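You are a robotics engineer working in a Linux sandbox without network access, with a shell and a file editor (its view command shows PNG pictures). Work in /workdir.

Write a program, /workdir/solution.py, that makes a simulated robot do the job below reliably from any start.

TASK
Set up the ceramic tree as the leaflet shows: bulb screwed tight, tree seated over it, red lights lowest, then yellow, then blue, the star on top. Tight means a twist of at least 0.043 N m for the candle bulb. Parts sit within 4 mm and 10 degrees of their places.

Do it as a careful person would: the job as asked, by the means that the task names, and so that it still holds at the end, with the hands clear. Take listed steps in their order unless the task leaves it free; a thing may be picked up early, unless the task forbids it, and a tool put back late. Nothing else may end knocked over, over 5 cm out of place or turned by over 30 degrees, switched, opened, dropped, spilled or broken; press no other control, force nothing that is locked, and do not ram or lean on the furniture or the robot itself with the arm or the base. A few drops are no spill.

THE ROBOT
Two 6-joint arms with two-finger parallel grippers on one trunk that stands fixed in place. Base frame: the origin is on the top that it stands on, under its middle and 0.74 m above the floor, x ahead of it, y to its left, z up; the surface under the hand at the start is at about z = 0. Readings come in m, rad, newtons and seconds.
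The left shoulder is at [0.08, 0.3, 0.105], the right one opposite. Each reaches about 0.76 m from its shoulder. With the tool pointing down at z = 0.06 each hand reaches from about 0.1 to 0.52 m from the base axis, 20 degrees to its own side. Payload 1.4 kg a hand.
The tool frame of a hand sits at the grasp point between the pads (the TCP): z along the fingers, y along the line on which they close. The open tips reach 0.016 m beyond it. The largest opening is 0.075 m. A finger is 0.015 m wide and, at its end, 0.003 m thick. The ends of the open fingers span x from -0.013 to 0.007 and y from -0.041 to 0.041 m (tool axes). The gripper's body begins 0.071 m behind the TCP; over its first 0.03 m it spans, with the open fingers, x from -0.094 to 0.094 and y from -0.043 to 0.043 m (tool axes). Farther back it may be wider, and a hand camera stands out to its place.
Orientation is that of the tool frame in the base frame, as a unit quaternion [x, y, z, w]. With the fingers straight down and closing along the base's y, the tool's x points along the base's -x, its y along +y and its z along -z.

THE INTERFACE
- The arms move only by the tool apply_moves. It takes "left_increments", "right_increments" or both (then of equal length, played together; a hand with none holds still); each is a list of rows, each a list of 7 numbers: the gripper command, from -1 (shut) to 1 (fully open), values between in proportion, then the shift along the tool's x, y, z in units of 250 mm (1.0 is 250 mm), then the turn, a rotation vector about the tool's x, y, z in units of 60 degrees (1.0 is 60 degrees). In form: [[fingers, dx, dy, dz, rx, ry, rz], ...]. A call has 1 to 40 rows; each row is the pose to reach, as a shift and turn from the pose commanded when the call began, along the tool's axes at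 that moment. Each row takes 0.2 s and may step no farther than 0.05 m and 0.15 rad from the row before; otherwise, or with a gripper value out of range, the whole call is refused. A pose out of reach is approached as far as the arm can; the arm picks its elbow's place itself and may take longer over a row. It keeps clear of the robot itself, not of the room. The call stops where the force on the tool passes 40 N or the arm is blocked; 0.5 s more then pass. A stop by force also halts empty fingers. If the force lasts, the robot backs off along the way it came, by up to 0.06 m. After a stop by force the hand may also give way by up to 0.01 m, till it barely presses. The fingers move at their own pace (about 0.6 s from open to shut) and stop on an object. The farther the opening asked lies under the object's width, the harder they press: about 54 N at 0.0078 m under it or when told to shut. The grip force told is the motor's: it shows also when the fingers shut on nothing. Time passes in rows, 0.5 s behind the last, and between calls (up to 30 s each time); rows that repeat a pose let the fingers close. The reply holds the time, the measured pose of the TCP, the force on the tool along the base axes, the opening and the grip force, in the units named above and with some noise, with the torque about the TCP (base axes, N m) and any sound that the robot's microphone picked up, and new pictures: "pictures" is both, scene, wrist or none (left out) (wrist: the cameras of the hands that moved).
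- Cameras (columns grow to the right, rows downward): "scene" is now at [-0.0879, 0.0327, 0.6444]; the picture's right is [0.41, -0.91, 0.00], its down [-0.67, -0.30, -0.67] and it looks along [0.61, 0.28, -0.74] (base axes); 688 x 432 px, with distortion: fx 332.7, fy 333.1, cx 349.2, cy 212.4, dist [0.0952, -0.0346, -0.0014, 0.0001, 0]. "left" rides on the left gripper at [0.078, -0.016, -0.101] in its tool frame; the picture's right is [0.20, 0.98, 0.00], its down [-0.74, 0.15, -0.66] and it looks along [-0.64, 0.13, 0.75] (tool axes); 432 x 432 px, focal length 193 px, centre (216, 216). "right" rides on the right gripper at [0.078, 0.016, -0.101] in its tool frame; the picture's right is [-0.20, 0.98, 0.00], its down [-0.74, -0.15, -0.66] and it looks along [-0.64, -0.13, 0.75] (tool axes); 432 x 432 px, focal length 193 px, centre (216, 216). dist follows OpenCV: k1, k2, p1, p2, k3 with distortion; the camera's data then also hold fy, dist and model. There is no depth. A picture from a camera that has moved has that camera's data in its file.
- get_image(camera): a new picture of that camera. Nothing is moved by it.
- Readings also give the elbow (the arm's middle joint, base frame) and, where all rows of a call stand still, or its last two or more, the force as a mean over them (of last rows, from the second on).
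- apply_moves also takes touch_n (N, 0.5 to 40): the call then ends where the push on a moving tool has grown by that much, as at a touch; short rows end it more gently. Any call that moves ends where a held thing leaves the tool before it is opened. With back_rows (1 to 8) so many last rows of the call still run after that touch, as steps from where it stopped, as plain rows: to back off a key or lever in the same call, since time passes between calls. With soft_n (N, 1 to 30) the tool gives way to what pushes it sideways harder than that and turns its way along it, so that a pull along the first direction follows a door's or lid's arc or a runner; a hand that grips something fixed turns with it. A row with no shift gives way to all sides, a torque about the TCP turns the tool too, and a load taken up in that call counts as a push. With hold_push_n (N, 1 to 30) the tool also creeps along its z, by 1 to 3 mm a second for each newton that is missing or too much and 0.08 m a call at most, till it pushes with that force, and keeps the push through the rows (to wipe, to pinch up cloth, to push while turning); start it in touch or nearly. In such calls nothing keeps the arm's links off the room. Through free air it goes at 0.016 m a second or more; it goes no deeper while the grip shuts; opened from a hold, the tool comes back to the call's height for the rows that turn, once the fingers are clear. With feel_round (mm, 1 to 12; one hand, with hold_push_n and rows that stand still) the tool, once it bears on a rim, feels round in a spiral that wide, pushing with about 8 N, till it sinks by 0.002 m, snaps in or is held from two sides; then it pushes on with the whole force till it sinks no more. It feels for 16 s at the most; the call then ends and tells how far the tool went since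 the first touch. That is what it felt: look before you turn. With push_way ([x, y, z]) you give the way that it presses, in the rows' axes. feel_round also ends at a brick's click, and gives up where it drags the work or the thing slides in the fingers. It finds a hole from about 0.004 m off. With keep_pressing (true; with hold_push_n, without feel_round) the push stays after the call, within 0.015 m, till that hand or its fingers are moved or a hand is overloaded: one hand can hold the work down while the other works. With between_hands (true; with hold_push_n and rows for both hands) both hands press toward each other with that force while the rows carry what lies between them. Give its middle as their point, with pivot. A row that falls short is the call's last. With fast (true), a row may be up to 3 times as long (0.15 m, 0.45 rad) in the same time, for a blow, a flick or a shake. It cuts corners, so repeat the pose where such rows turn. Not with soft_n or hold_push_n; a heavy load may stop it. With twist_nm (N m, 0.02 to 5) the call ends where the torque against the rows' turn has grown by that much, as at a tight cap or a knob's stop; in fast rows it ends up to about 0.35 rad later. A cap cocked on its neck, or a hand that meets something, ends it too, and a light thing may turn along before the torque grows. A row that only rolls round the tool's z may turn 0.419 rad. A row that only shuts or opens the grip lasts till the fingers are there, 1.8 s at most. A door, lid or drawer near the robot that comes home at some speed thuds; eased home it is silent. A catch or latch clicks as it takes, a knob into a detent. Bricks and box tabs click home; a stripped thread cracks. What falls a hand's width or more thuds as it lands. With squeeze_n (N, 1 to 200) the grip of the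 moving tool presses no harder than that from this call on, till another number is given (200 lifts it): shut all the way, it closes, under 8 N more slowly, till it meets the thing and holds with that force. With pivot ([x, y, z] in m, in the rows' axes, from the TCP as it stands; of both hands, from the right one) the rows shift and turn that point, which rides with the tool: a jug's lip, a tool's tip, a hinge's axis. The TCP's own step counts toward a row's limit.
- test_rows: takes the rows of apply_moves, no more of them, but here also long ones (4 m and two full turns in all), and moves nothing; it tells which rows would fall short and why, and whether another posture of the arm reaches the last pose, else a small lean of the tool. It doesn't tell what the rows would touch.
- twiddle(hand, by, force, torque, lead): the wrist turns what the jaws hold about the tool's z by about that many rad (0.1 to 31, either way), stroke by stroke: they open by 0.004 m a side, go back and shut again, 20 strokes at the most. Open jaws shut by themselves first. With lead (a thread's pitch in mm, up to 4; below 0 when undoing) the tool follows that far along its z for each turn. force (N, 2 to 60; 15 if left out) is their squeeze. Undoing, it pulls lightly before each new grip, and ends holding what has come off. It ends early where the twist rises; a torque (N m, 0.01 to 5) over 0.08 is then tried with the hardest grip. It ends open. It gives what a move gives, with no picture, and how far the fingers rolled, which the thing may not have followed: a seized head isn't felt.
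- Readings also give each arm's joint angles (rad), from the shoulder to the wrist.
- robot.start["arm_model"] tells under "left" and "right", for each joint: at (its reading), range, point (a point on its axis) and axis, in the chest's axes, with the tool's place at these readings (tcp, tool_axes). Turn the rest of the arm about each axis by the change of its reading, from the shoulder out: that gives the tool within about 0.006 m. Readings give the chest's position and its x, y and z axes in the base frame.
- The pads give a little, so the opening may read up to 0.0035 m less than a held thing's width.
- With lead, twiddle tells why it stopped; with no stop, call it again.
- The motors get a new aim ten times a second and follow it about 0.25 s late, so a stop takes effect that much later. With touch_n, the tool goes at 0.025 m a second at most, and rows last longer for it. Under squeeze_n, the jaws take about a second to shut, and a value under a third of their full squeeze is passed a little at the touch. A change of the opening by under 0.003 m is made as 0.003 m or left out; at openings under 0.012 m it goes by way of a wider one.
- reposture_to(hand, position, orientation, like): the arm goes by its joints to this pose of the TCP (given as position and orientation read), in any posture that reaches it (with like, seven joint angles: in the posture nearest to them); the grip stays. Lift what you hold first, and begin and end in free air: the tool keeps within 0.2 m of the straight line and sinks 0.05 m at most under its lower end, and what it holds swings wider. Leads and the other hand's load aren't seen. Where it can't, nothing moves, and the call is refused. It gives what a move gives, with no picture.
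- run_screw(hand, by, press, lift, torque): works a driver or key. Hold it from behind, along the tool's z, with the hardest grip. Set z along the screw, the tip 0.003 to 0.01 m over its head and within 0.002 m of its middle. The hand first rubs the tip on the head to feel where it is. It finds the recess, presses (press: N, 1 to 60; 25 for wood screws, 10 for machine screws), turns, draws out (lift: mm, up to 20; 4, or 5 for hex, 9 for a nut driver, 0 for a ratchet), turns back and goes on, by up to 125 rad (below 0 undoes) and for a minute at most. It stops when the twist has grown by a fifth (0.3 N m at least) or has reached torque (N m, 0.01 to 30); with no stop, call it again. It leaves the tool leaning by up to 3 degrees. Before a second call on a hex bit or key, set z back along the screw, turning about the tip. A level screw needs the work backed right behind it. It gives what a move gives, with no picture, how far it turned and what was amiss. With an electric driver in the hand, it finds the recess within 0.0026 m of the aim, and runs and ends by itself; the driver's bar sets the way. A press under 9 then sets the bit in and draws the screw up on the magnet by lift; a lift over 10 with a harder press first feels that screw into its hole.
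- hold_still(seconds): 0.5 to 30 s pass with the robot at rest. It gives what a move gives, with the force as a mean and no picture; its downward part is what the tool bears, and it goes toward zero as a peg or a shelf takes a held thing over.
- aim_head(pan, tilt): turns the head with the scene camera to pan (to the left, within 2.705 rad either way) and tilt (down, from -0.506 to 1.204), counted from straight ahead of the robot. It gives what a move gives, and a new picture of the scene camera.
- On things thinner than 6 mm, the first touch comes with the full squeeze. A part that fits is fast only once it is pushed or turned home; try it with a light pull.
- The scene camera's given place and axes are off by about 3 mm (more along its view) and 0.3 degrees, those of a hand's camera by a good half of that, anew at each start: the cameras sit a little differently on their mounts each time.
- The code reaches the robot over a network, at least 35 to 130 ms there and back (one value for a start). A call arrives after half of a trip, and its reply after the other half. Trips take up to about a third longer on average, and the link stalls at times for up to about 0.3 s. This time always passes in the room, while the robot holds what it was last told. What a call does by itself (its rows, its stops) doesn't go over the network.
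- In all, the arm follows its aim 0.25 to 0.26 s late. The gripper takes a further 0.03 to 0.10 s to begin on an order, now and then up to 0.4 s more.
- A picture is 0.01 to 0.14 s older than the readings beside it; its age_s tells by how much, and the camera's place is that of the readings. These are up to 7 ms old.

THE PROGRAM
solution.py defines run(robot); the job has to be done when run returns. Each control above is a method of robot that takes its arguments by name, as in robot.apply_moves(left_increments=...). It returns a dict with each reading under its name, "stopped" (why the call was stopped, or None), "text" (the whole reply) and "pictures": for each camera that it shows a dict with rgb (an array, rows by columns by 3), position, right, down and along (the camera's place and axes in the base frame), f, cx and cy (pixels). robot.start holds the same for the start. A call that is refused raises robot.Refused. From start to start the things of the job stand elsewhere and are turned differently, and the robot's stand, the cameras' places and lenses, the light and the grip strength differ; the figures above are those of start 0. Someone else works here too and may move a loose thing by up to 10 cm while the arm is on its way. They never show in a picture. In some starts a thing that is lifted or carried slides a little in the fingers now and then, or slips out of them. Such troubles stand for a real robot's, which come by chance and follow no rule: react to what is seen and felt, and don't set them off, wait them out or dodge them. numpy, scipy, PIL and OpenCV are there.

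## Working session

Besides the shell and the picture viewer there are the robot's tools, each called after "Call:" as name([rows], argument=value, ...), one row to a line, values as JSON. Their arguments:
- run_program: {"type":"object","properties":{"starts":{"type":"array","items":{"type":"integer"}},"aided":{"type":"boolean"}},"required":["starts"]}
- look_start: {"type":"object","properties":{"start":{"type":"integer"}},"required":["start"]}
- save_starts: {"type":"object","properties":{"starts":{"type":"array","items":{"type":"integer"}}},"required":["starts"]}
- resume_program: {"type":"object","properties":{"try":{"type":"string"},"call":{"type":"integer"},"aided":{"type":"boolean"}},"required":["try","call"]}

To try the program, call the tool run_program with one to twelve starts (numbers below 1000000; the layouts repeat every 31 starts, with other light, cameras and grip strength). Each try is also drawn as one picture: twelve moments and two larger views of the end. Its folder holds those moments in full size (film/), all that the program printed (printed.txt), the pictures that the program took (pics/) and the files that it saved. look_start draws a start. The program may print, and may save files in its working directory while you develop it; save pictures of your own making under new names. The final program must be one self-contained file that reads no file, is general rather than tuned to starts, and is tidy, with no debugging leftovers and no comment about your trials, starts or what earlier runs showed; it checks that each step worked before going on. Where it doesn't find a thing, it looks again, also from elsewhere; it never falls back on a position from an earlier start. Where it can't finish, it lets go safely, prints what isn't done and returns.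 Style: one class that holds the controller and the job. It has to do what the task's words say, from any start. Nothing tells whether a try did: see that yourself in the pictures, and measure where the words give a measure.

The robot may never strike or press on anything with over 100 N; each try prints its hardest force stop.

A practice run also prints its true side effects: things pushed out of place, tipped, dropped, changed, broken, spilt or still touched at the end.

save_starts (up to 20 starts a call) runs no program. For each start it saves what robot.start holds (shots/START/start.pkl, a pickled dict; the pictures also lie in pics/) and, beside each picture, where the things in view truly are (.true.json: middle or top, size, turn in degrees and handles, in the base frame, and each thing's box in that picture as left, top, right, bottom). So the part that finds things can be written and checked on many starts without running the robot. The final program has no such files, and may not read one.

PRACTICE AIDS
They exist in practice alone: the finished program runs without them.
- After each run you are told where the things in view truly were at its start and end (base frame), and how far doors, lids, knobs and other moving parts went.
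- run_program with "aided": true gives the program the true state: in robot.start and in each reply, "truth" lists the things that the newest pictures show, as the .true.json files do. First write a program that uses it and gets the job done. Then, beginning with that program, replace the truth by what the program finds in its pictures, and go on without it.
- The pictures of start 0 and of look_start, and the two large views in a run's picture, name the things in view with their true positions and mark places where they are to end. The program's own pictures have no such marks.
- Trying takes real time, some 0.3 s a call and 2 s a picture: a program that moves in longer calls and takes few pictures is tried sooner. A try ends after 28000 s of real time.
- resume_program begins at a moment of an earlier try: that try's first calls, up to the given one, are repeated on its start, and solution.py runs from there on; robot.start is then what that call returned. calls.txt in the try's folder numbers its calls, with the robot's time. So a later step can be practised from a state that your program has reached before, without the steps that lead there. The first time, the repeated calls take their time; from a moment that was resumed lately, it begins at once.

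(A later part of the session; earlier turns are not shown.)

```bash
cd /workdir; cat src/e_belief.py; cat src/f_motion.py
```

```text
# ---------------------------------------------------------------- the job

PARTS = {GLASS: ['bulb'], ORANGE: ['star'],
         **{colour: [f'{word} light {i}' for i in (1, 2, 3, 4)]
            for colour, word in ((RED, 'red'), (YELLOW, 'yellow'), (BLUE, 'blue'))}}
HOLES = {name: pose(p=np.array([*hole, 4 if colour == GLASS else 6]) * MM)
         for colour, names in PARTS.items() for name, hole in zip(names, BOARD_HOLES[colour])}
KIND = {'board': 'board', 'foot': 'foot', 'tree': 'tree',
        **{name: colour for colour, names in PARTS.items() for name in names}}
MARKS = {'board': [(x, y, 27, 6, colour) for colour in CUPS for x, y in BOARD_HOLES[colour]]
         + [(80, -30, 32, 11, WHITE), (80, 35, 42, 10, ORANGE)],
         'foot': [(0, 0, 20, 60, WHITE)] * 2 + [(0, 0, 48, 10, DARK)],
         'tree': [(0, 0, z, r, GREEN) for z, r in ((20, 55), (70, 42), (115, 28), (170, 12))]}
LEAST_SHARE = {'board': 0.42, 'foot': 0.52, 'tree': 0.4, GLASS: 0.4, ORANGE: 0.5,
               **dict.fromkeys(CUPS, 0.5)}

# The chain of frames from the table to the hand's camera, and how far each may be off.
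ARM = {'base': spread(6, 6, 6, 1.2, 1.2, 0.7), 0: spread(0.5, 0.5, 0.5, 0.5, 0.5, 0.7),
       1: spread(1, 1, 1, 0.3, 0.7, 0.3), 2: spread(1, 1, 1, 0.3, 0.7, 0.3),
       3: spread(1, 1, 1, 0.3, 2.5, 0.3), 4: spread(0.7, 0.7, 0.7, 0.3, 0.3, 2),
       5: spread(0.7, 0.7, 0.7, 0.5, 0.5, 2), 'play': spread(0.8, 0.8, 0.8, 0.25, 0.25, 0.25),
       'tool': spread(0, 0, 0, 0, 0, 0), 'left': spread(1.5, 1.5, 1.7, 0.2, 0.2, 0.2)}
SLOT = {name: slice(6 * i, 6 * i + 6) for i, name in enumerate([*ARM, 'scene', *KIND])}
ON_TABLE = spread(10, 10, 0.3, 0.2, 0.2, 6)
PUSHED = spread(40, 40, 0, 0, 0, 12)
IN_HOLE = spread(0.2, 0.2, 0.3, 0.5, 0.5, 2)
SLID = spread(4, 1, 4, 4, 12, 4)

PARKED = solve(aim((0.27, 0.28, 0.2), -35 * DEG, 65 * DEG))
TABLE_LEFT = 0.28
TREE_WEIGHT = 4.5
# Twice the twist that is asked for, on top of what the joints' friction shows in the reading.
TIGHT_READING = 2 * 0.043 + 0.045
GRIP_WIDTH = {'foot': 0.021, 'tree': 0.022, 'cup': 0.015, GLASS: 0.021, ORANGE: 0.007,
              **dict.fromkeys(CUPS, 0.0115)}


class TreeJob:
    """The controller of the left arm and the job that it does."""

    def __init__(self, robot):
        self.robot = robot
        self.read(robot.start)
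        self.command = self.q
        self.bias = self.free_bias = np.zeros(6)
        self.load = np.zeros(3)
        self.opening = FULL_OPENING
        self.parent = {**dict(zip(ARM, [None, *ARM])), 'scene': None}
        self.local = {name: np.eye(4) for name in SLOT}
        self.doubt = np.zeros((6 * len(SLOT), 6 * len(SLOT)))
        for name, doubt in {**ARM, 'scene': spread(3, 3, 5, 0.3, 0.3, 0.3)}.items():
            self.loosen(name, doubt)
        self.head = np.eye(4)
        self.seats, self.done, self.home = {}, set(), None

    # ------------------------------------------------------------ where things are

    def read(self, reply):
        """Takes in a reply, refining its rounded joint angles by the TCP's position."""
        q = np.delete(reply['left_joint angles'], 2)
        J, miss = jacobian(q), reply['left_position'] - forward(q)[:3, 3]
        self.q = q + J.T @ np.linalg.solve(J @ J.T + 0.05 * np.eye(3), miss)
        self.reply = reply

    def call(self, control, **arguments):
        self.read(getattr(self.robot, control)(**arguments))

    def chain(self, name, q=None):
        """The pose of each frame on the way from the table to the named one."""
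        steps = {'scene': self.head}
        names = [name]
        while self.parent[names[0]] is not None:
            names.insert(0, self.parent[names[0]])
        if names[0] == 'base':
            steps = dict(zip([*range(6), 'tool'], link_steps(self.q if q is None else q)))
        moves = [steps[n] @ self.local[n] if n in steps else self.local[n] for n in names]
        return dict(zip(names, itertools.accumulate(moves, np.matmul)))

    def place(self, name, q=None):
        return self.chain(name, q)[name]

    def spot(self, name):
        return self.place(name)[:3, 3]

    def things(self):
        return [name for name in KIND if name in self.parent]

    def riders(self, host):
        return [name for name in self.things() if self.parent[name] == host]

    def slopes(self, name, reference):
        """How the errors of all frames show in the pose of one frame as seen from another."""
        slopes, back = np.zeros((6, len(self.doubt))), inv(self.place(name))
        for end, sign in ((name, 1), (reference, -1)):
            for link, T in ({} if end is None else self.chain(end)).items():
                slopes[:, SLOT[link]] += sign * adjoint(back @ T)
        return slopes

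    def loosen(self, name, doubt):
        self.doubt[SLOT[name], SLOT[name]] += doubt

    def in_grip(self, name, doubt):
        """A doubt given about the TCP in the tool's axes, as a doubt of the gripped thing."""
        carry = adjoint(inv(self.place(name)) @ self.place('tool'))
        return carry @ doubt @ carry.T

    def assume(self, name, host, T, doubt):
        """Takes a thing to be at a pose on its host, whatever was known of it."""
        self.parent[name], self.local[name] = host, T
        self.doubt[SLOT[name]] = self.doubt[:, SLOT[name]] = 0
        self.loosen(name, doubt)

    def attach(self, name, host):
        """From now on the thing moves with this host."""
        change = np.eye(len(self.doubt))
        change[SLOT[name]] = self.slopes(name, host)
        self.doubt = change @ self.doubt @ change.T
        T = self.place(name)
        self.parent[name], self.local[name] = host, T if host is None else inv(self.place(host)) @ T

    def renew_play(self, share):
        """The play in the arm's joints takes a new value as they move."""
        kept = 1 - share
        self.local['play'] = twist(between(np.eye(4), self.local['play']) * kept)
        self.doubt[SLOT['play']] *= kept
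        self.doubt[:, SLOT['play']] *= kept
        self.loosen('play', ARM['play'] * (1 - kept ** 2))

    def picture(self, camera):
        if camera not in self.reply['pictures']:
            self.drive([], pictures='scene' if camera == 'scene' else 'wrist')
        view = make_view(self.reply['pictures'].pop(camera))
        view.camera = camera
        if camera == 'scene':
            self.head = view.told
        self.renew_play(0.04)
        return view

    def mesh(self, names, frame):
        back = inv(self.place(frame))
        return joined([placed(MESHES[KIND[name]], back @ self.place(name)) for name in names])

    def cover(self, view, hidden):
        """The depth in the picture of the robot and of all things but the given ones."""
        back = inv(self.place(view.camera))
        tool = back @ self.place('tool')
        meshes = [placed(hand_mesh(self.reply['left_grip_width']), tool)]
        if view.camera == 'scene':
            meshes.append(placed(arm_mesh(self.q), tool @ inv(forward(self.q))))
        meshes += [self.mesh([name], view.camera) for name in self.things() if name not in hidden]
        return cv2.erode(render(view, joined(meshes))[0], np.ones((5, 5))) + 4 * MM

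    def sight(self, view, name, slack=0):
        """Fits a thing, with the parts on it, to a picture; slack adds to the doubt about it."""
        own = [name] + [part for part in self.riders(name) if part in HOLES]
        expected = inv(self.place(view.camera)) @ self.place(name)
        slopes = self.slopes(name, view.camera)
        doubt = slopes @ self.doubt @ slopes.T + slack + fit_error(view, expected, name in HOLES)
        found = match(view, self.mesh(own, name), expected, doubt, self.cover(view, own))
        if found:
            found.name, found.slack, found.slopes, found.prior = name, slack, slopes, doubt
            found.change = between(expected, found.pose)
            found.good = found.share > LEAST_SHARE[KIND[name]] and found.surprise < 6
        return found

    def believe(self, found):
        """The Kalman filter's update with a fit."""
        self.loosen(found.name, found.slack)
        gain = self.doubt @ found.slopes.T @ np.linalg.inv(found.prior)
        for name, slot in SLOT.items():
            self.local[name] = self.local[name] @ twist(gain[slot] @ found.change)
        self.doubt -= gain @ (found.prior - found.doubt) @ gain.T
        self.doubt = (self.doubt + self.doubt.T) / 2

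    def see(self, view, name):
        """Looks for a thing where it should be, then around there.

        Gives True if it is found, False if it is missing and None if its place is out of sight.
        """
        found = self.sight(view, name)
        if found is None or found.count < (20 if name in HOLES else 60):
            return None
        if (not found.good or found.surprise > 4) and self.parent[name] in (None, 'tool'):
            slack = self.in_grip(name, SLID) if self.parent[name] else PUSHED
            wider = self.sight(view, name, slack)
            if wider and wider.good:
                found = wider
        if found.good:
            self.believe(found)
        return bool(found.good)

    def look(self, *names):
        """Takes a picture with the hand's camera, in which these things have to show."""
        view = self.picture('left')
        for name in names:
            if not self.see(view, name):
                raise RuntimeError(f'the {name} is not seen where it should be')
        return view

    def find_camera(self):
        """Learns how the hand's camera sits from the open fingers in its picture."""
        view = self.picture('left')
        fingers = finger_mesh(self.reply['left_grip_width'])
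        tool = inv(view.told) @ forward(self.q)
        found = fit(view, fingers, tool, ARM['left'], reaches=(8, 4, 2, 2))
        carry = adjoint(found.pose)
        self.assume('left', 'tool', inv(found.pose),
                    carry @ (found.doubt + spread(0.3, 0.2, 0.4, 0, 0, 0)) @ carry.T)

    def seek(self, view, name):
        """Searches the whole picture for a thing on the table; True if it is found."""
        if name in self.parent and self.see(view, name):
            return True
        yaws = np.arange(0, 360, 4) * DEG if name == 'board' else [0]
        doubt = ON_TABLE + spread(0, 0, 0, 0, 0, 0 if name == 'board' else 40)
        before = self.parent.copy(), self.local.copy(), self.doubt.copy()
        if name not in self.parent and name == 'board':
            for part, hole in HOLES.items():
                self.assume(part, 'board', hole, IN_HOLE)
        fits = []
        for T in search(view, self.place(view.camera), MARKS[name], yaws, 3):
            self.assume(name, None, T, doubt)
            found = self.sight(view, name)
            if found and found.good:
                fits.append((found, T))
        if fits:
            found, self.local[name] = max(fits, key=lambda pair: pair[0].share)
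            self.believe(found)
        else:
            self.parent, self.local, self.doubt = before
        return bool(fits)

    def survey(self):
        """Parks the arm and finds the board, the foot and the tree with both cameras."""
        self.travel(PARKED)
        names = wanted = [name for name in MARKS if self.parent.get(name) is None]
        for pan, tilt in ((0.1, 0.8), (-0.15, 0.7), (0.3, 0.9)):
            self.call('aim_head', pan=pan, tilt=tilt)
            view = self.picture('scene')
            wanted = [name for name in wanted if not self.seek(view, name)]
            if not wanted:
                break
        view = self.picture('left')
        for name in names:
            if name not in wanted:
                found = self.sight(view, name)
                if found and found.good:
                    self.believe(found)
        wanted = [name for name in wanted if not self.seek(view, name)]
        if wanted:
            raise RuntimeError(f'the {wanted[0]} is not found')

    # ------------------------------------------------------------ moving the arm

    def joints_for(self, T, margin=0.0):
        """The readings at which the tool truly has this pose; None if it is out of reach."""
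        q = self.q
        for _ in range(3):
            q = solve(T @ inv(self.place('tool', q)) @ forward(q), -0.05)
            if q is None:
                return None
        return q if joint_room(q) >= margin else None

    def drive(self, commands, **options):
        """Sends joint commands to the arm as rows."""
        corners = np.clip([self.command, *commands], *JOINT_RANGE.T)
        commands = joint_path(corners, 0.03) + [corners[-1]]
        for first in range(0, len(commands), 40):
            start, batch = forward(self.command), commands[first:first + 40]
            rows = [np.r_[2 * self.opening / FULL_OPENING - 1,
                          between(start, forward(q)) / ROW_UNITS].tolist() for q in batch]
            self.call('apply_moves', left_increments=rows, **options)
            self.command = batch[-1]
            if self.reply['stopped']:
                self.command, self.bias = self.q, np.zeros(6)
                raise RuntimeError(f"the arm stopped: {self.reply['stopped']}")

    def follow(self, path, free=True):
        """Leads the joints along a path, commanding beyond it by what the soft joints give.

        In free air, part of what is missing at the end is added to the commands that follow.
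        Gives the distance by which the tool misses the path's end.
        """
        self.renew_play(1 - math.exp(-np.abs(np.diff([self.q, *path], axis=0)).sum() / 0.8))
        J = jacobian(path[-1])
        lead = self.bias + self.load @ J / JOINT_STIFFNESS
        self.drive(path + np.linspace(self.command - self.q, lead, len(path) + 1)[1:])
        missing = path[-1] - self.q
        distance = np.linalg.norm(J @ missing)
        if free:
            self.bias = (self.bias + 0.6 * missing / max(1, distance / 0.01)).clip(-0.12, 0.12)
        return distance

    def glide(self, T, pace=0.01, free=True):
        """Moves the tool along a straight line."""
        here = self.place('tool')
        change = between(here, T)
        count = 4 + int(max(np.linalg.norm(change[:3]), 0.15 * np.linalg.norm(change[3:])) / pace)
        path = [self.joints_for(here @ twist(change * (i + 1) / count)) for i in range(count)]
        if path[-1] is None:
            raise RuntimeError('a pose is out of reach')
        self.follow([q for q in path if q is not None], free)

    def press(self, force):
        """Leans on what the tool touches with a light force."""
        self.load = self.load + force
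        self.follow([self.q] * 4, free=False)
        self.load = self.load - force

    def miss(self, T):
        return np.linalg.norm((self.spot('tool') - T[:3, 3]) * [1, 1, 0.5])

    def settle(self, T, tolerance):
        """Glides to a pose until the tool is there or something holds it back."""
        for count in range(7):
            self.glide(T)
            if self.miss(T) < tolerance or count and self.miss(T) > 8 * MM:
                return

    def pillars(self, ignored=()):
        names = [n for n in self.things() if n not in ignored and self.parent[n] != 'tool']
        return np.vstack([np.zeros((0, 4))]
                         + [moved(self.place(n), np.array(PILLARS[KIND[n]]) * MM) for n in names])

    def balls(self):
        """Balls that fill the hand and the part in it."""
        held = [moved(self.local[name], np.array([(0, 0, 3, 3), (0, 0, 16, 7)]) * MM)
                for name in self.riders('tool')]
        return np.vstack([hand_balls(max(self.reply['left_grip_width'], self.opening)), *held])

    def route_to(self, goal):
        """The shortest of some raised paths to the joint angles that keeps clear of the things."""
        if goal is None:
            raise RuntimeError('a pose is out of reach')
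        balls, pillars = self.balls(), self.pillars()
        lifts = [np.array([0, -shoulder, elbow, 0, 0, 0]) for shoulder, elbow
                 in ((0, 0), (0.1, 0), (0.25, 0.25), (0.3, 0.1), (0.55, 0.35), (0.65, 0.15))]
        best = -1, None
        for one, two in sorted(itertools.product(lifts, lifts), key=lambda v: -v[0][1] - v[1][1]):
            corners = np.clip([self.q, self.q + one, goal + two, goal], *JOINT_RANGE.T)
            path = joint_path(corners[[True, one.any(), two.any(), True]], 0.025)
            tools = [self.place('tool', q) for q in [self.q, *path]]
            gaps = np.array([clearance(moved(T, balls), pillars) for T in tools])
            points = np.array(tools)[:, :3, 3]
            wanted = np.minimum(*(gaps[i] + 0.2 * np.linalg.norm(points - points[i], axis=1)
                                  for i in (0, -1))).clip(None, 0.025)
            best = max(best, ((gaps - wanted).min(), path), key=lambda option: option[0])
            if best[0] > -2 * MM:
                break
        return best[1]

    def travel(self, goal, toward=None):
        """Moves through free air to the joint angles.

        The tree is tall enough to be hit if it has been moved, so the last stretch toward it goes
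        in short legs, with a look if the hand is pushed aside or the tree stands without its foot.
        """
        path = self.route_to(goal)
        if toward != 'tree':
            self.follow(path)
            return
        place, first = self.spot('tree'), max(len(path) - 4, 1)
        for end in range(first, len(path) + 1):
            pushed = self.follow(path[:end] if end == first else [path[end - 1]] * 2) > 8 * MM
            if pushed or end == first or self.parent['foot'] is None:
                if self.see(self.picture('left'), 'tree') is False \
                        or level_distance(self.spot('tree'), place) > 0.012:
                    self.follow(path[:end][:-4:-1])
                    raise RuntimeError('the tree has moved')

    def rate(self, T, balls, pillars, hover=0.05):
        """How well the hand gets to a pose, as a clearance in mm; below 0 it doesn't."""
        rating = 8
        for U in (T, withdrawn(T, hover)):
            q = self.joints_for(U)
            if q is None:
                return -99
            rating = min(rating, clearance(moved(U, balls), pillars) / MM + 1,
                         (joint_room(q) - 0.06) * 60)
        return rating

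    def choose(self, point, pitches, opening, ignored=(), short=0.0, turns=range(-85, 86, 5)):
        """The best way for the hand to stand just short of a point: its rating and the pose."""
        balls = np.vstack([hand_balls(opening), hand_balls(opening / 2)])
        pillars, options = self.pillars(ignored), []
        for pitch, turn in itertools.product(pitches, turns):
            azimuth = outward(point) + turn * DEG
            T = aim(point - short * heading(azimuth), azimuth, pitch * DEG)
            rating = self.rate(T, balls, pillars)
            options.append((rating - 0.02 * abs(turn) - 0.1 * abs(pitch - pitches[0]), rating, T))
        return max(options, key=lambda option: option[0])[1:]

    def span(self, point, pitch, opening, ignored):
        """The lowest and highest azimuth between which the hand can swing about a point."""
        balls, pillars = hand_balls(opening), self.pillars(ignored)

        def free(azimuth):
            return self.rate(aim(point, azimuth, pitch), balls, pillars, 0.035) > 2

        return [[outward(point), *itertools.takewhile(
            free, outward(point) + side * np.arange(0, 61, 5) * DEG)][-1] for side in (-1, 1)]

    def close_in(self, name, grasp, opening, distances=(0.05, 0.02, 0)):
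        """Brings the open hand to a grasp, which moves with the thing as the pictures show it."""
        self.opening = opening
        start = self.spot(name)
        grasp = inv(self.place(name)) @ grasp
        self.travel(self.joints_for(withdrawn(self.place(name) @ grasp, distances[0])), name)
        for distance in distances:
            tolerance = 0.8 * MM + distance / 12
            for _ in range(3):
                self.settle(withdrawn(self.place(name) @ grasp, distance), tolerance)
                self.look(name)
                if level_distance(self.spot(name), start) > 0.025:
                    raise RuntimeError(f'the {name} has moved')
                if self.miss(withdrawn(self.place(name) @ grasp, distance)) < 2 * tolerance:
                    break

    def shut(self, name, squeeze=200):
        """Shuts the fingers and checks that they stop at the thing's width."""
        self.opening, self.free_bias = 0, self.bias
        self.drive([self.command] * 3, squeeze_n=squeeze)
        self.check_grip(name)

    def check_grip(self, name):
        if abs(self.reply['left_grip_width'] - GRIP_WIDTH[KIND.get(name, name)]) > 3.5 * MM:
            raise RuntimeError(f'the {name} is not in the grip')

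    def let_go(self, opening):
        """Takes all push out of the arm, then opens the fingers."""
        self.load, self.bias = np.zeros(3), self.free_bias
        self.follow([self.q] * 3, free=False)
        self.opening = opening
        self.drive([self.command] * 3)

    def back_off(self, distance=0.05):
        for part in (1, 0.7, 0.4):
            T = withdrawn(self.place('tool'), distance * part)
            if self.joints_for(T) is not None:
                return self.glide(T, 0.006)

    def drag(self, name, route):
        """Slides the gripped thing over the table along a route."""
        grip = self.place('tool')
        offset, turn = grip[:3, 3] - self.spot(name), -outward(grip[:3, 3])
        for goal in route:
            for _ in range(10):
                way = (goal - self.spot(name)) * [1, 1, 0]
                if np.linalg.norm(way) < 7 * MM:
                    break
                before = self.spot('tool')
                point = before + unit(way) * min(np.linalg.norm(way), 0.04)
                point[2] = offset[2]
                self.load = 1.5 * unit(way) + UP
                self.glide(pose(rz(turn + outward(point)) @ grip[:3, :3], point), 0.005)
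                shift = (self.spot('tool') - before) * [1, 1, 0]
                self.local[name] = shifted(self.local[name], shift)
                self.loosen(name, spread(4, 4, 0.3, 0.5, 0.5, 6))
                self.look(name)
        self.let_go(self.reply['left_grip_width'] + 0.02)
        self.back_off()
        self.stand(name)

    def stand(self, name):
        """Looks at a thing that has been let go and stands on the table."""
        T = self.place(name)
        T = pose(rz(yaw_of(T)), T[:3, 3] * [1, 1, 0])
        self.assume(name, None, T @ TREE_SEAT if self.parent['foot'] == name else T, ON_TABLE)
        self.look(name)
```

```bash
cd /workdir; cat src/a_geom.py src/b_mesh.py src/c_shapes.py
```

```text
"""Sets up the ceramic tree: bulb, tree, red, yellow and blue lights, star.

The left arm does all the work. The things are found by fitting meshes to the edges in the
pictures; a Kalman filter turns these fits into the places of the things and into the errors of
the arm's own readings. Lengths are in metres, except for the shapes, which are in millimetres.
"""
import itertools
import math
from types import SimpleNamespace

import cv2
import numpy as np
from scipy.spatial.transform import Rotation

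MM = 0.001
DEG = math.pi / 180
UP = np.array([0.0, 0.0, 1.0])


# ---------------------------------------------------------------- poses

def unit(v):
    return np.asarray(v, float) / np.linalg.norm(v)


def rot(v):
    return cv2.Rodrigues(np.array(v, float).reshape(3, 1))[0]


def rotvec(R):
    return Rotation.from_matrix(R).as_rotvec()


def rx(a):
    c, s = math.cos(a), math.sin(a)
    return np.array([[1, 0, 0], [0, c, -s], [0, s, c]])


def ry(a):
    c, s = math.cos(a), math.sin(a)
    return np.array([[c, 0, s], [0, 1, 0], [-s, 0, c]])


def rz(a):
    c, s = math.cos(a), math.sin(a)
    return np.array([[c, -s, 0], [s, c, 0], [0, 0, 1]])


def pose(R=np.eye(3), p=(0, 0, 0)):
    T = np.eye(4)
    T[:3, :3], T[:3, 3] = R, p
    return T


def inv(T):
    return pose(T[:3, :3].T, -T[:3, :3].T @ T[:3, 3])


def apply(T, points):
    return np.asarray(points, float) @ T[:3, :3].T + T[:3, 3]


def shifted(T, shift):
    return pose(T[:3, :3], T[:3, 3] + shift)


def twist(v):
    """The pose given by a shift v[:3] and a turn v[3:]."""
    return pose(rot(v[3:]), v[:3])


def between(A, B):
    """The shift and turn, in the axes of A, that lead from A to B."""
    D = inv(A) @ B
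    return np.r_[D[:3, 3], rotvec(D[:3, :3])]


def adjoint(T):
    """Carries a small shift and turn from the frame T over to the frame in which T is given."""
    R = T[:3, :3]
    return np.block([[R, np.cross(T[:3, 3], R.T).T], [np.zeros((3, 3)), R]])


def upright(T):
    """The pose turned by the least angle that sets its z straight up."""
    axis = np.cross(T[:3, 2], UP)
    return pose(rot(axis * tilt_of(T) / max(np.linalg.norm(axis), 1e-9)) @ T[:3, :3], T[:3, 3])


def wrap(a, period=2 * math.pi):
    return (a + period / 2) % period - period / 2


def heading(a):
    return np.array([math.cos(a), math.sin(a), 0.0])


def bearing(v):
    return math.atan2(v[1], v[0])


def yaw_of(T):
    return bearing(T[:3, 0])


def tilt_of(T):
    return math.acos(np.clip(T[2, 2], -1, 1))


def level_distance(a, b):
    return math.hypot(a[0] - b[0], a[1] - b[1])


def spread(*sigmas):
    """Covariance of a pose from three shifts in mm and three turns in degrees."""
    return np.diag((np.array(sigmas) * np.repeat([MM, DEG], 3)) ** 2)


# ---------------------------------------------------------------- the left arm

ARM_BASE = np.array([0.06, 0.3, 0.105])
LINKS = np.array([[0.02, 0, 0], [0, 0, 0.264], [0.245, 0, 0.06], [0.074, 0, 0]])
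WRIST_TO_TCP = np.array([0.044, 0, 0.1663])
LEVEL_TOOL = ry(math.pi / 2)
JOINT_RANGE = np.array([[-2.583, 3.019], [-1.536, 2.059], [0.3, 3.054],
                        [-1.536, 1.536], [0.035, 3.107], [-2.059, 2.059]])
JOINT_STIFFNESS = np.array([80, 80, 80, 10, 10, 10])
ROW_UNITS = np.repeat([0.25, 60 * DEG], 3)
FULL_OPENING = 0.075


def aim(point, azimuth, pitch):
    """Tool pose with level jaws that points along the azimuth and down by the pitch."""
    return pose(rz(azimuth) @ ry(pitch) @ LEVEL_TOOL, point)


def link_steps(q):
    """The six links, each at its joint, and the tool, each in the frame of the one before."""
    turns = ry(q[1]), ry(q[2] - math.pi / 2), ry(q[3]), rz(q[4] - math.pi / 2)
    return [pose(rz(-q[0]), ARM_BASE), *map(pose, turns, LINKS), pose(rx(-q[5]) @ LEVEL_TOOL),
            pose(p=WRIST_TO_TCP)]


def link_frames(q):
    return list(itertools.accumulate(link_steps(q), np.matmul))


def forward(q):
    return link_frames(q)[-1]


def solve(T, margin=0.0):
    """Joint angles for a tool pose; None if it is out of reach or within margin of a limit."""
    wrist = T[:3, 3] - T[:3, :3] @ WRIST_TO_TCP - ARM_BASE
    yaw = bearing(wrist)
    R = rz(-yaw) @ T[:3, :3]
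    side = math.asin(min(1, max(-1, R[1, 2])))
    pitch = math.atan2(-R[2, 2], R[0, 2])
    roll = rz(-side) @ ry(-pitch) @ R @ LEVEL_TOOL.T
    out = math.hypot(*wrist[:2]) - LINKS[0, 0] - LINKS[3, 0] * math.cos(pitch)
    high = wrist[2] + LINKS[3, 0] * math.sin(pitch)
    upper, fore = LINKS[1, 2], math.hypot(LINKS[2, 0], LINKS[2, 2])
    cosine = (out ** 2 + high ** 2 - upper ** 2 - fore ** 2) / (2 * upper * fore)
    if abs(cosine) >= 1:
        return None
    bend = math.acos(cosine)
    shoulder = math.atan2(out, high) - math.atan2(fore * math.sin(bend), upper + fore * cosine)
    elbow = bend + math.atan2(LINKS[2, 2], LINKS[2, 0])
    q = np.array([-yaw, shoulder, elbow, pitch - shoulder - elbow + math.pi / 2,
                  side + math.pi / 2, -math.atan2(roll[2, 1], roll[1, 1])])
    return q if joint_room(q) >= margin else None


def joint_room(q):
    return min((q - JOINT_RANGE[:, 0]).min(), (JOINT_RANGE[:, 1] - q).min())


def jacobian(q):
    """How the TCP moves with each joint."""
    frames = np.array(link_frames(q))
    axes = [-frames[0, :3, 2], *frames[1:4, :3, 1], frames[4, :3, 2], -frames[5, :3, 2]]
    return np.cross(axes, frames[6, :3, 3] - frames[:6, :3, 3]).T


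def joint_path(corners, pace):
    """Joint angles along straight lines between the corners, about a pace of the tool apart."""
    path = []
    for a, b in zip(corners, corners[1:]):
        tools = [forward(q) for q in np.linspace(a, b, 5)]
        steps = np.array([between(A, B) for A, B in zip(tools, tools[1:])])
        length = 4 * (np.linalg.norm(steps.reshape(4, 2, 3), axis=2) * [1, 0.25]).max()
        path += list(np.linspace(a, b, 2 + int(length / pace))[1:])
    return path


def withdrawn(T, distance):
    """A tool pose drawn up and a little back."""
    return shifted(T, distance * (0.9 * UP - 0.4 * heading(bearing(T[:3, 2]))))


def reach_of(point):
    return level_distance(point, ARM_BASE)


def outward(point):
    """The azimuth in which the arm stretches to reach the point."""
    return bearing(point - ARM_BASE)
# ---------------------------------------------------------------- shapes

OTHER, GREEN, WHITE, DARK, RED, YELLOW, BLUE, ORANGE, WOOD, BRASS, HOLE, GLASS = range(12)


def loft(rings, colour, creases=False):
    """Mesh through rings of points that run anticlockwise, from the bottom up."""
    rings = np.asarray(rings, float)
    n, m = rings.shape[:2]
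    a = np.arange((n - 1) * m).reshape(n - 1, m)
    b = np.roll(a, -1, 1)
    lower, upper = a, a + a.size
    faces = np.vstack([np.dstack([a, b, b + m]), np.dstack([a, b + m, a + m])]).reshape(-1, 3)
    edges = np.vstack([np.dstack([a, a + m, upper, np.roll(lower, 1, 1)]),
                       np.dstack([a[1:], b[1:], lower[1:], upper[:-1]])]).reshape(-1, 4)
    points = rings.reshape(-1, 3) * MM
    corner = points[faces]
    normal = np.cross(corner[:, 1] - corner[:, 0], corner[:, 2] - corner[:, 0])
    normal /= np.linalg.norm(normal, axis=1, keepdims=True) + 1e-30
    sharp = (normal[edges[:, 2]] * normal[edges[:, 3]]).sum(1) < 0.5
    return SimpleNamespace(points=points, faces=faces, edges=edges, crease=sharp & creases,
                           colour=np.tile(np.broadcast_to(colour, a.shape).ravel(), 2))


def lathe(profile, colour, sides=16):
    """Mesh of revolution from (radius, height) pairs."""
    a = np.arange(sides) * 2 * math.pi / sides
    grow = 2 / (1 + math.cos(math.pi / sides))
    return loft([np.c_[max(r, 0.01) * grow * np.c_[np.cos(a), np.sin(a)], np.full(sides, z)]
                 for r, z in profile], np.reshape(colour, (-1, 1)))


def box_ring(x0, x1, y0, y1, z):
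    return [[x0, y0, z], [x1, y0, z], [x1, y1, z], [x0, y1, z]]


def block(x0, x1, y0, y1, z0, z1, colour, creases=False):
    x, y = (x0 + x1) / 2, (y0 + y1) / 2
    middle, side = (x, x + 0.01, y, y + 0.01), (x0, x1, y0, y1)
    return loft([box_ring(*middle, z0), box_ring(*side, z0), box_ring(*side, z1),
                 box_ring(*middle, z1)], colour, creases)


def placed(mesh, T):
    return SimpleNamespace(**{**vars(mesh), 'points': apply(T, mesh.points)})


def joined(meshes):
    first_point = np.cumsum([0] + [len(m.points) for m in meshes])
    first_face = np.cumsum([0] + [len(m.faces) for m in meshes])
    return SimpleNamespace(
        points=np.vstack([m.points for m in meshes]),
        faces=np.vstack([m.faces + p for m, p in zip(meshes, first_point)]),
        edges=np.vstack([m.edges + [p, p, f, f]
                         for m, p, f in zip(meshes, first_point, first_face)]),
        crease=np.concatenate([m.crease for m in meshes]),
        colour=np.concatenate([m.colour for m in meshes]))




# Rim radius and height, top radius and height, depth and rise of the notches between the lobes,
# height and lean of the snow patches.
TIERS = ((73.1, 0.3, 38.9, 48, 5.8, -0.1, 7.2, 3.0), (57.7, 44.8, 27.8, 92, 2.4, 1.3, 7.1, 2.4),
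         (42.6, 87.8, 12.1, 135, 1.7, 2.0, 6.2, 2.1), (30.1, 125.0, 11.0, 154, 10.0, 15.0, 4.6, 2.6))
NECK_TOP = 186.6
CUP_DEPTH = 9.5
# Distance from the axis, height of a seated light's tip, and angle of the first of the four cups.
CUP_RINGS = {RED: (75, 12, 45), YELLOW: (60, 57, 0), BLUE: (45, 100, 45)}
CUPS = {colour: [pose(p=(heading((first + 90 * i) * DEG) * r + UP * z) * MM) for i in range(4)]
        for colour, (r, z, first) in CUP_RINGS.items()}
STAR_SEAT = pose(p=UP * 0.177)
TREE_SEAT = pose(p=UP * 0.028)
BULB_SEAT = pose(p=UP * 0.042)
BULB_THREAD = 0.006
BOARD_TOP = 16
BOARD_HOLES = {RED: [(-85, -40), (-45, 0), (-5, 40), (35, -40)],
               YELLOW: [(-85, 40), (-45, -40), (-5, 0), (35, 40)],
               BLUE: [(-85, 0), (-45, 40), (-5, -40), (35, 0)],
               GLASS: [(80, -30)], ORANGE: [(80, 35)]}
STEM = [(0, 0), (1.7, 0), (2.2, 1.4), (2.4, 10)]


def tier_mesh(index):
    radius, z, top_radius, top, notch, rise, patch, lean = TIERS[index]
    steps = np.array([-0.5, -0.177, 0, 0.177])
    a = (np.arange(16)[:, None] + steps + index / 2).ravel() * math.pi / 8
    dip = np.tile(1 - np.cos(steps * math.pi), 16)
    rim, low = radius - notch * dip, z + rise * dip
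    colour = np.full((3, 64), GREEN)
    colour[1] = np.tile([GREEN, WHITE, WHITE, GREEN], 16)
    rings = (radius / 2, z + 5), (rim, low), (rim - lean, low + patch), (top_radius, top)
    return loft([np.c_[r * np.cos(a), r * np.sin(a), h + 0 * a] for r, h in rings], colour)


def holed(wall, top, sides):
    """A green post with the hole for a stem in its top."""
    return lathe(wall + [(4.0, top), (2.6, top - 1.2), (2.9, top - 10), (0, top - 10)],
                 [GREEN] * (len(wall) + 1) + [HOLE] * 2, sides)


def tree_mesh():
    cup = holed([(0, -8), (3.1, -8), (7.7, -2.0), (7.6, 7.9), (5.5, CUP_DEPTH)], CUP_DEPTH, 12)
    neck = holed([(11.4, 152), (11.5, NECK_TOP - 1), (10.8, NECK_TOP)], NECK_TOP, 24)
    return joined([tier_mesh(i) for i in range(4)] + [neck]
                  + [placed(cup, T) for ring in CUPS.values() for T in ring])


def foot_mesh():
    side, rim, top = 20.7, 10.5, 52.5
    dome = lathe([(0, 5), (68.0, 5.7), (64.2, 15), (55.2, 24), (45.0, 28), (0, 28)], WHITE, 40)
    socket = lathe([(rim + 1, 39.05), (rim, 39.15), (rim, top), (6, top), (6, 43), (0, 43)],
                   [WHITE] + [DARK] * 4, 24)
    return joined([dome, block(-side, side, -side, side, 28, 39, WHITE, True), socket])


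def board_mesh():
    def hole(radius):
        return lathe([(r, BOARD_TOP + 0.05) for r in (radius + 1.25, radius, 0)], [WOOD, HOLE], 10)

    return joined([block(-105, 105, -60, 60, 0, BOARD_TOP, WOOD, True)]
                  + [placed(hole(6.5 if colour == GLASS else 2.9), pose(p=(x * MM, y * MM, 0)))
                     for colour, holes in BOARD_HOLES.items() for x, y in holes])


def light_mesh(colour):
    return lathe(STEM + [(5.0, 10.0), (5.8, 12), (6.1, 17), (5.8, 22), (4.2, 27), (1.6, 31.9),
                         (0, 33.7)], colour, 12)


def bulb_mesh():
    return lathe([(0, 0), (2.4, 0), (5.3, 2.0), (5.3, 11), (8.1, 12.7), (11.0, 19.9), (11.0, 24),
                  (10.7, 32), (8.1, 42), (2.1, 49.7), (0, 49.7)], [BRASS] * 3 + [GLASS] * 7)


def star_mesh():
    a = np.arange(10) * math.pi / 5 + math.pi / 2
    corners = np.tile([21.1, 10.2], 5)[:, None] * np.c_[np.cos(a), np.sin(a)]
    plate = loft([np.c_[corners * size, np.full(10, 3.1 * side)]
                  for size, side in ((0.001, -1.12), (1, -1), (1, 1), (0.001, 1.12))], ORANGE)
    stem = lathe(STEM + [(5.7, 9.9), (5.8, 13), (4.7, 20), (1.6, 27)], ORANGE, 12)
    return joined([placed(plate, pose(rx(math.pi / 2), 35.9 * MM * UP)), stem])


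def finger_mesh(opening):
    y = opening / 2 / MM
    rings = np.array([[[back, y + inner, z], [5.8, y + inner, z], [5.8, y + outer, z],
                       [0.6 * back, y + 0.7 * outer + 0.3 * inner, z]]
                      for z, inner, outer, back in ((-49, 3.2, 23.06, -63.1),
                                                    (-11.4, 0.7, 7.45, -29), (15, 0, 2.66, -6.3))])
    rings = np.concatenate([rings, 0.01 * rings[-1:] + 0.99 * rings[-1].mean(0)])
    return joined([loft(rings, DARK), loft(rings[:, ::-1] * [1, -1, 1], DARK)])


def hand_mesh(opening):
    y = opening / 2 / MM
    return joined([finger_mesh(opening), block(-80, 8, y + 3, y + 26, -80, -45, DARK),
                   block(-80, 8, -y - 26, -y - 3, -80, -45, DARK),
                   block(-94, 14, -40, 40, -170, -68, DARK)])


def arm_mesh(q):
    """The links and the hand camera, generously sized, to tell what they hide."""
    frames = link_frames(q)
    return joined([placed(block(-45, 45, -50, 50, -120, 310, DARK), frames[1]),
                   placed(block(-45, 285, -42, 42, 0, 100, DARK), frames[2]),
                   placed(block(-35, 120, -42, 42, -42, 75, DARK), frames[3]),
                   placed(block(0, 95, -32, 5, -135, -85, DARK), frames[6])])


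MESHES = {'tree': tree_mesh(), 'foot': foot_mesh(), 'board': board_mesh(),
          GLASS: bulb_mesh(), ORANGE: star_mesh(), **{c: light_mesh(c) for c in CUPS}}

# What the hand keeps clear of: upright pillars, each as x, y, top and radius.
PILLARS = {
    'tree': [(0, 0, z, r) for z, r in ((10, 73), (20, 65), (30, 57), (54, 58), (64, 52), (96, 44),
                                       (108, 36), (136, 30), (146, 23), (156, 15), (189, 11.5))]
    + [(*(T[:3, 3] / MM + UP * 10.5), 7.6) for ring in CUPS.values() for T in ring],
    'foot': [(0, 0, 17, 68), (0, 0, 29, 56), (0, 0, 40, 28), (0, 0, 54, 10.6)],
    'board': [(x, y, BOARD_TOP, 38) for x in (-78, -26, 26, 78) for y in (-31, 31)],
    GLASS: [(0, 0, 42, 11), (0, 0, 51, 6)],
    ORANGE: [(x, 0, 58 if x == 0 else 45, 4) for x in (-17, -9, 0, 9, 17)],
    **{colour: [(0, 0, 34, 5.9)] for colour in CUPS}}


def hand_balls(opening):
    """Balls (x, y, z, radius) in the tool's frame that fill the hand and its line of sight."""
    balls = []
    for z in (13.5, 8, 2, -5, -13, -22, -33, -46, -62):
        r = np.interp(z, (-49, -11.4, 15), (12, 3.7, 1.4))
        back = np.interp(z, (-71, -11.4, 15), (-85, -29, -6.3))
        balls += [(x, side * (opening / 2 / MM + r), z, r)
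                  for x in np.linspace(back + r, 7 - r, 5) for side in (-1, 1)]
    balls += [(x, y, -86, 17) for x in (-80, -54, -28, -2) for y in (-27, 0, 27)]
    balls += [(-44, 0, z, 36) for z in (-125, -166)]
    balls += [(25, -10, -118, 16), (52, -14, -115, 16), (82, -16, -108, 18)]
    balls += list(np.outer(np.linspace(0.15, 0.85, 12), (78, -16, -101, 0)))
    return np.array(balls) * MM


def clearance(balls, pillars):
    """The least distance from the balls to the pillars and the table."""
    side = np.linalg.norm(balls[:, None, :2] - pillars[:, :2], axis=2) - pillars[:, 3]
    above = balls[:, None, 2] - pillars[:, 2]
    gap = np.where((side > 0) & (above > 0), np.hypot(side, above), np.maximum(side, above))
    return (np.minimum(gap.min(1, initial=1), balls[:, 2]) - balls[:, 3]).min()


def moved(T, balls):
    """Balls or pillars as they lie with their frame at the pose T."""
    return np.c_[apply(T, balls[:, :3]), balls[:, 3]]
```

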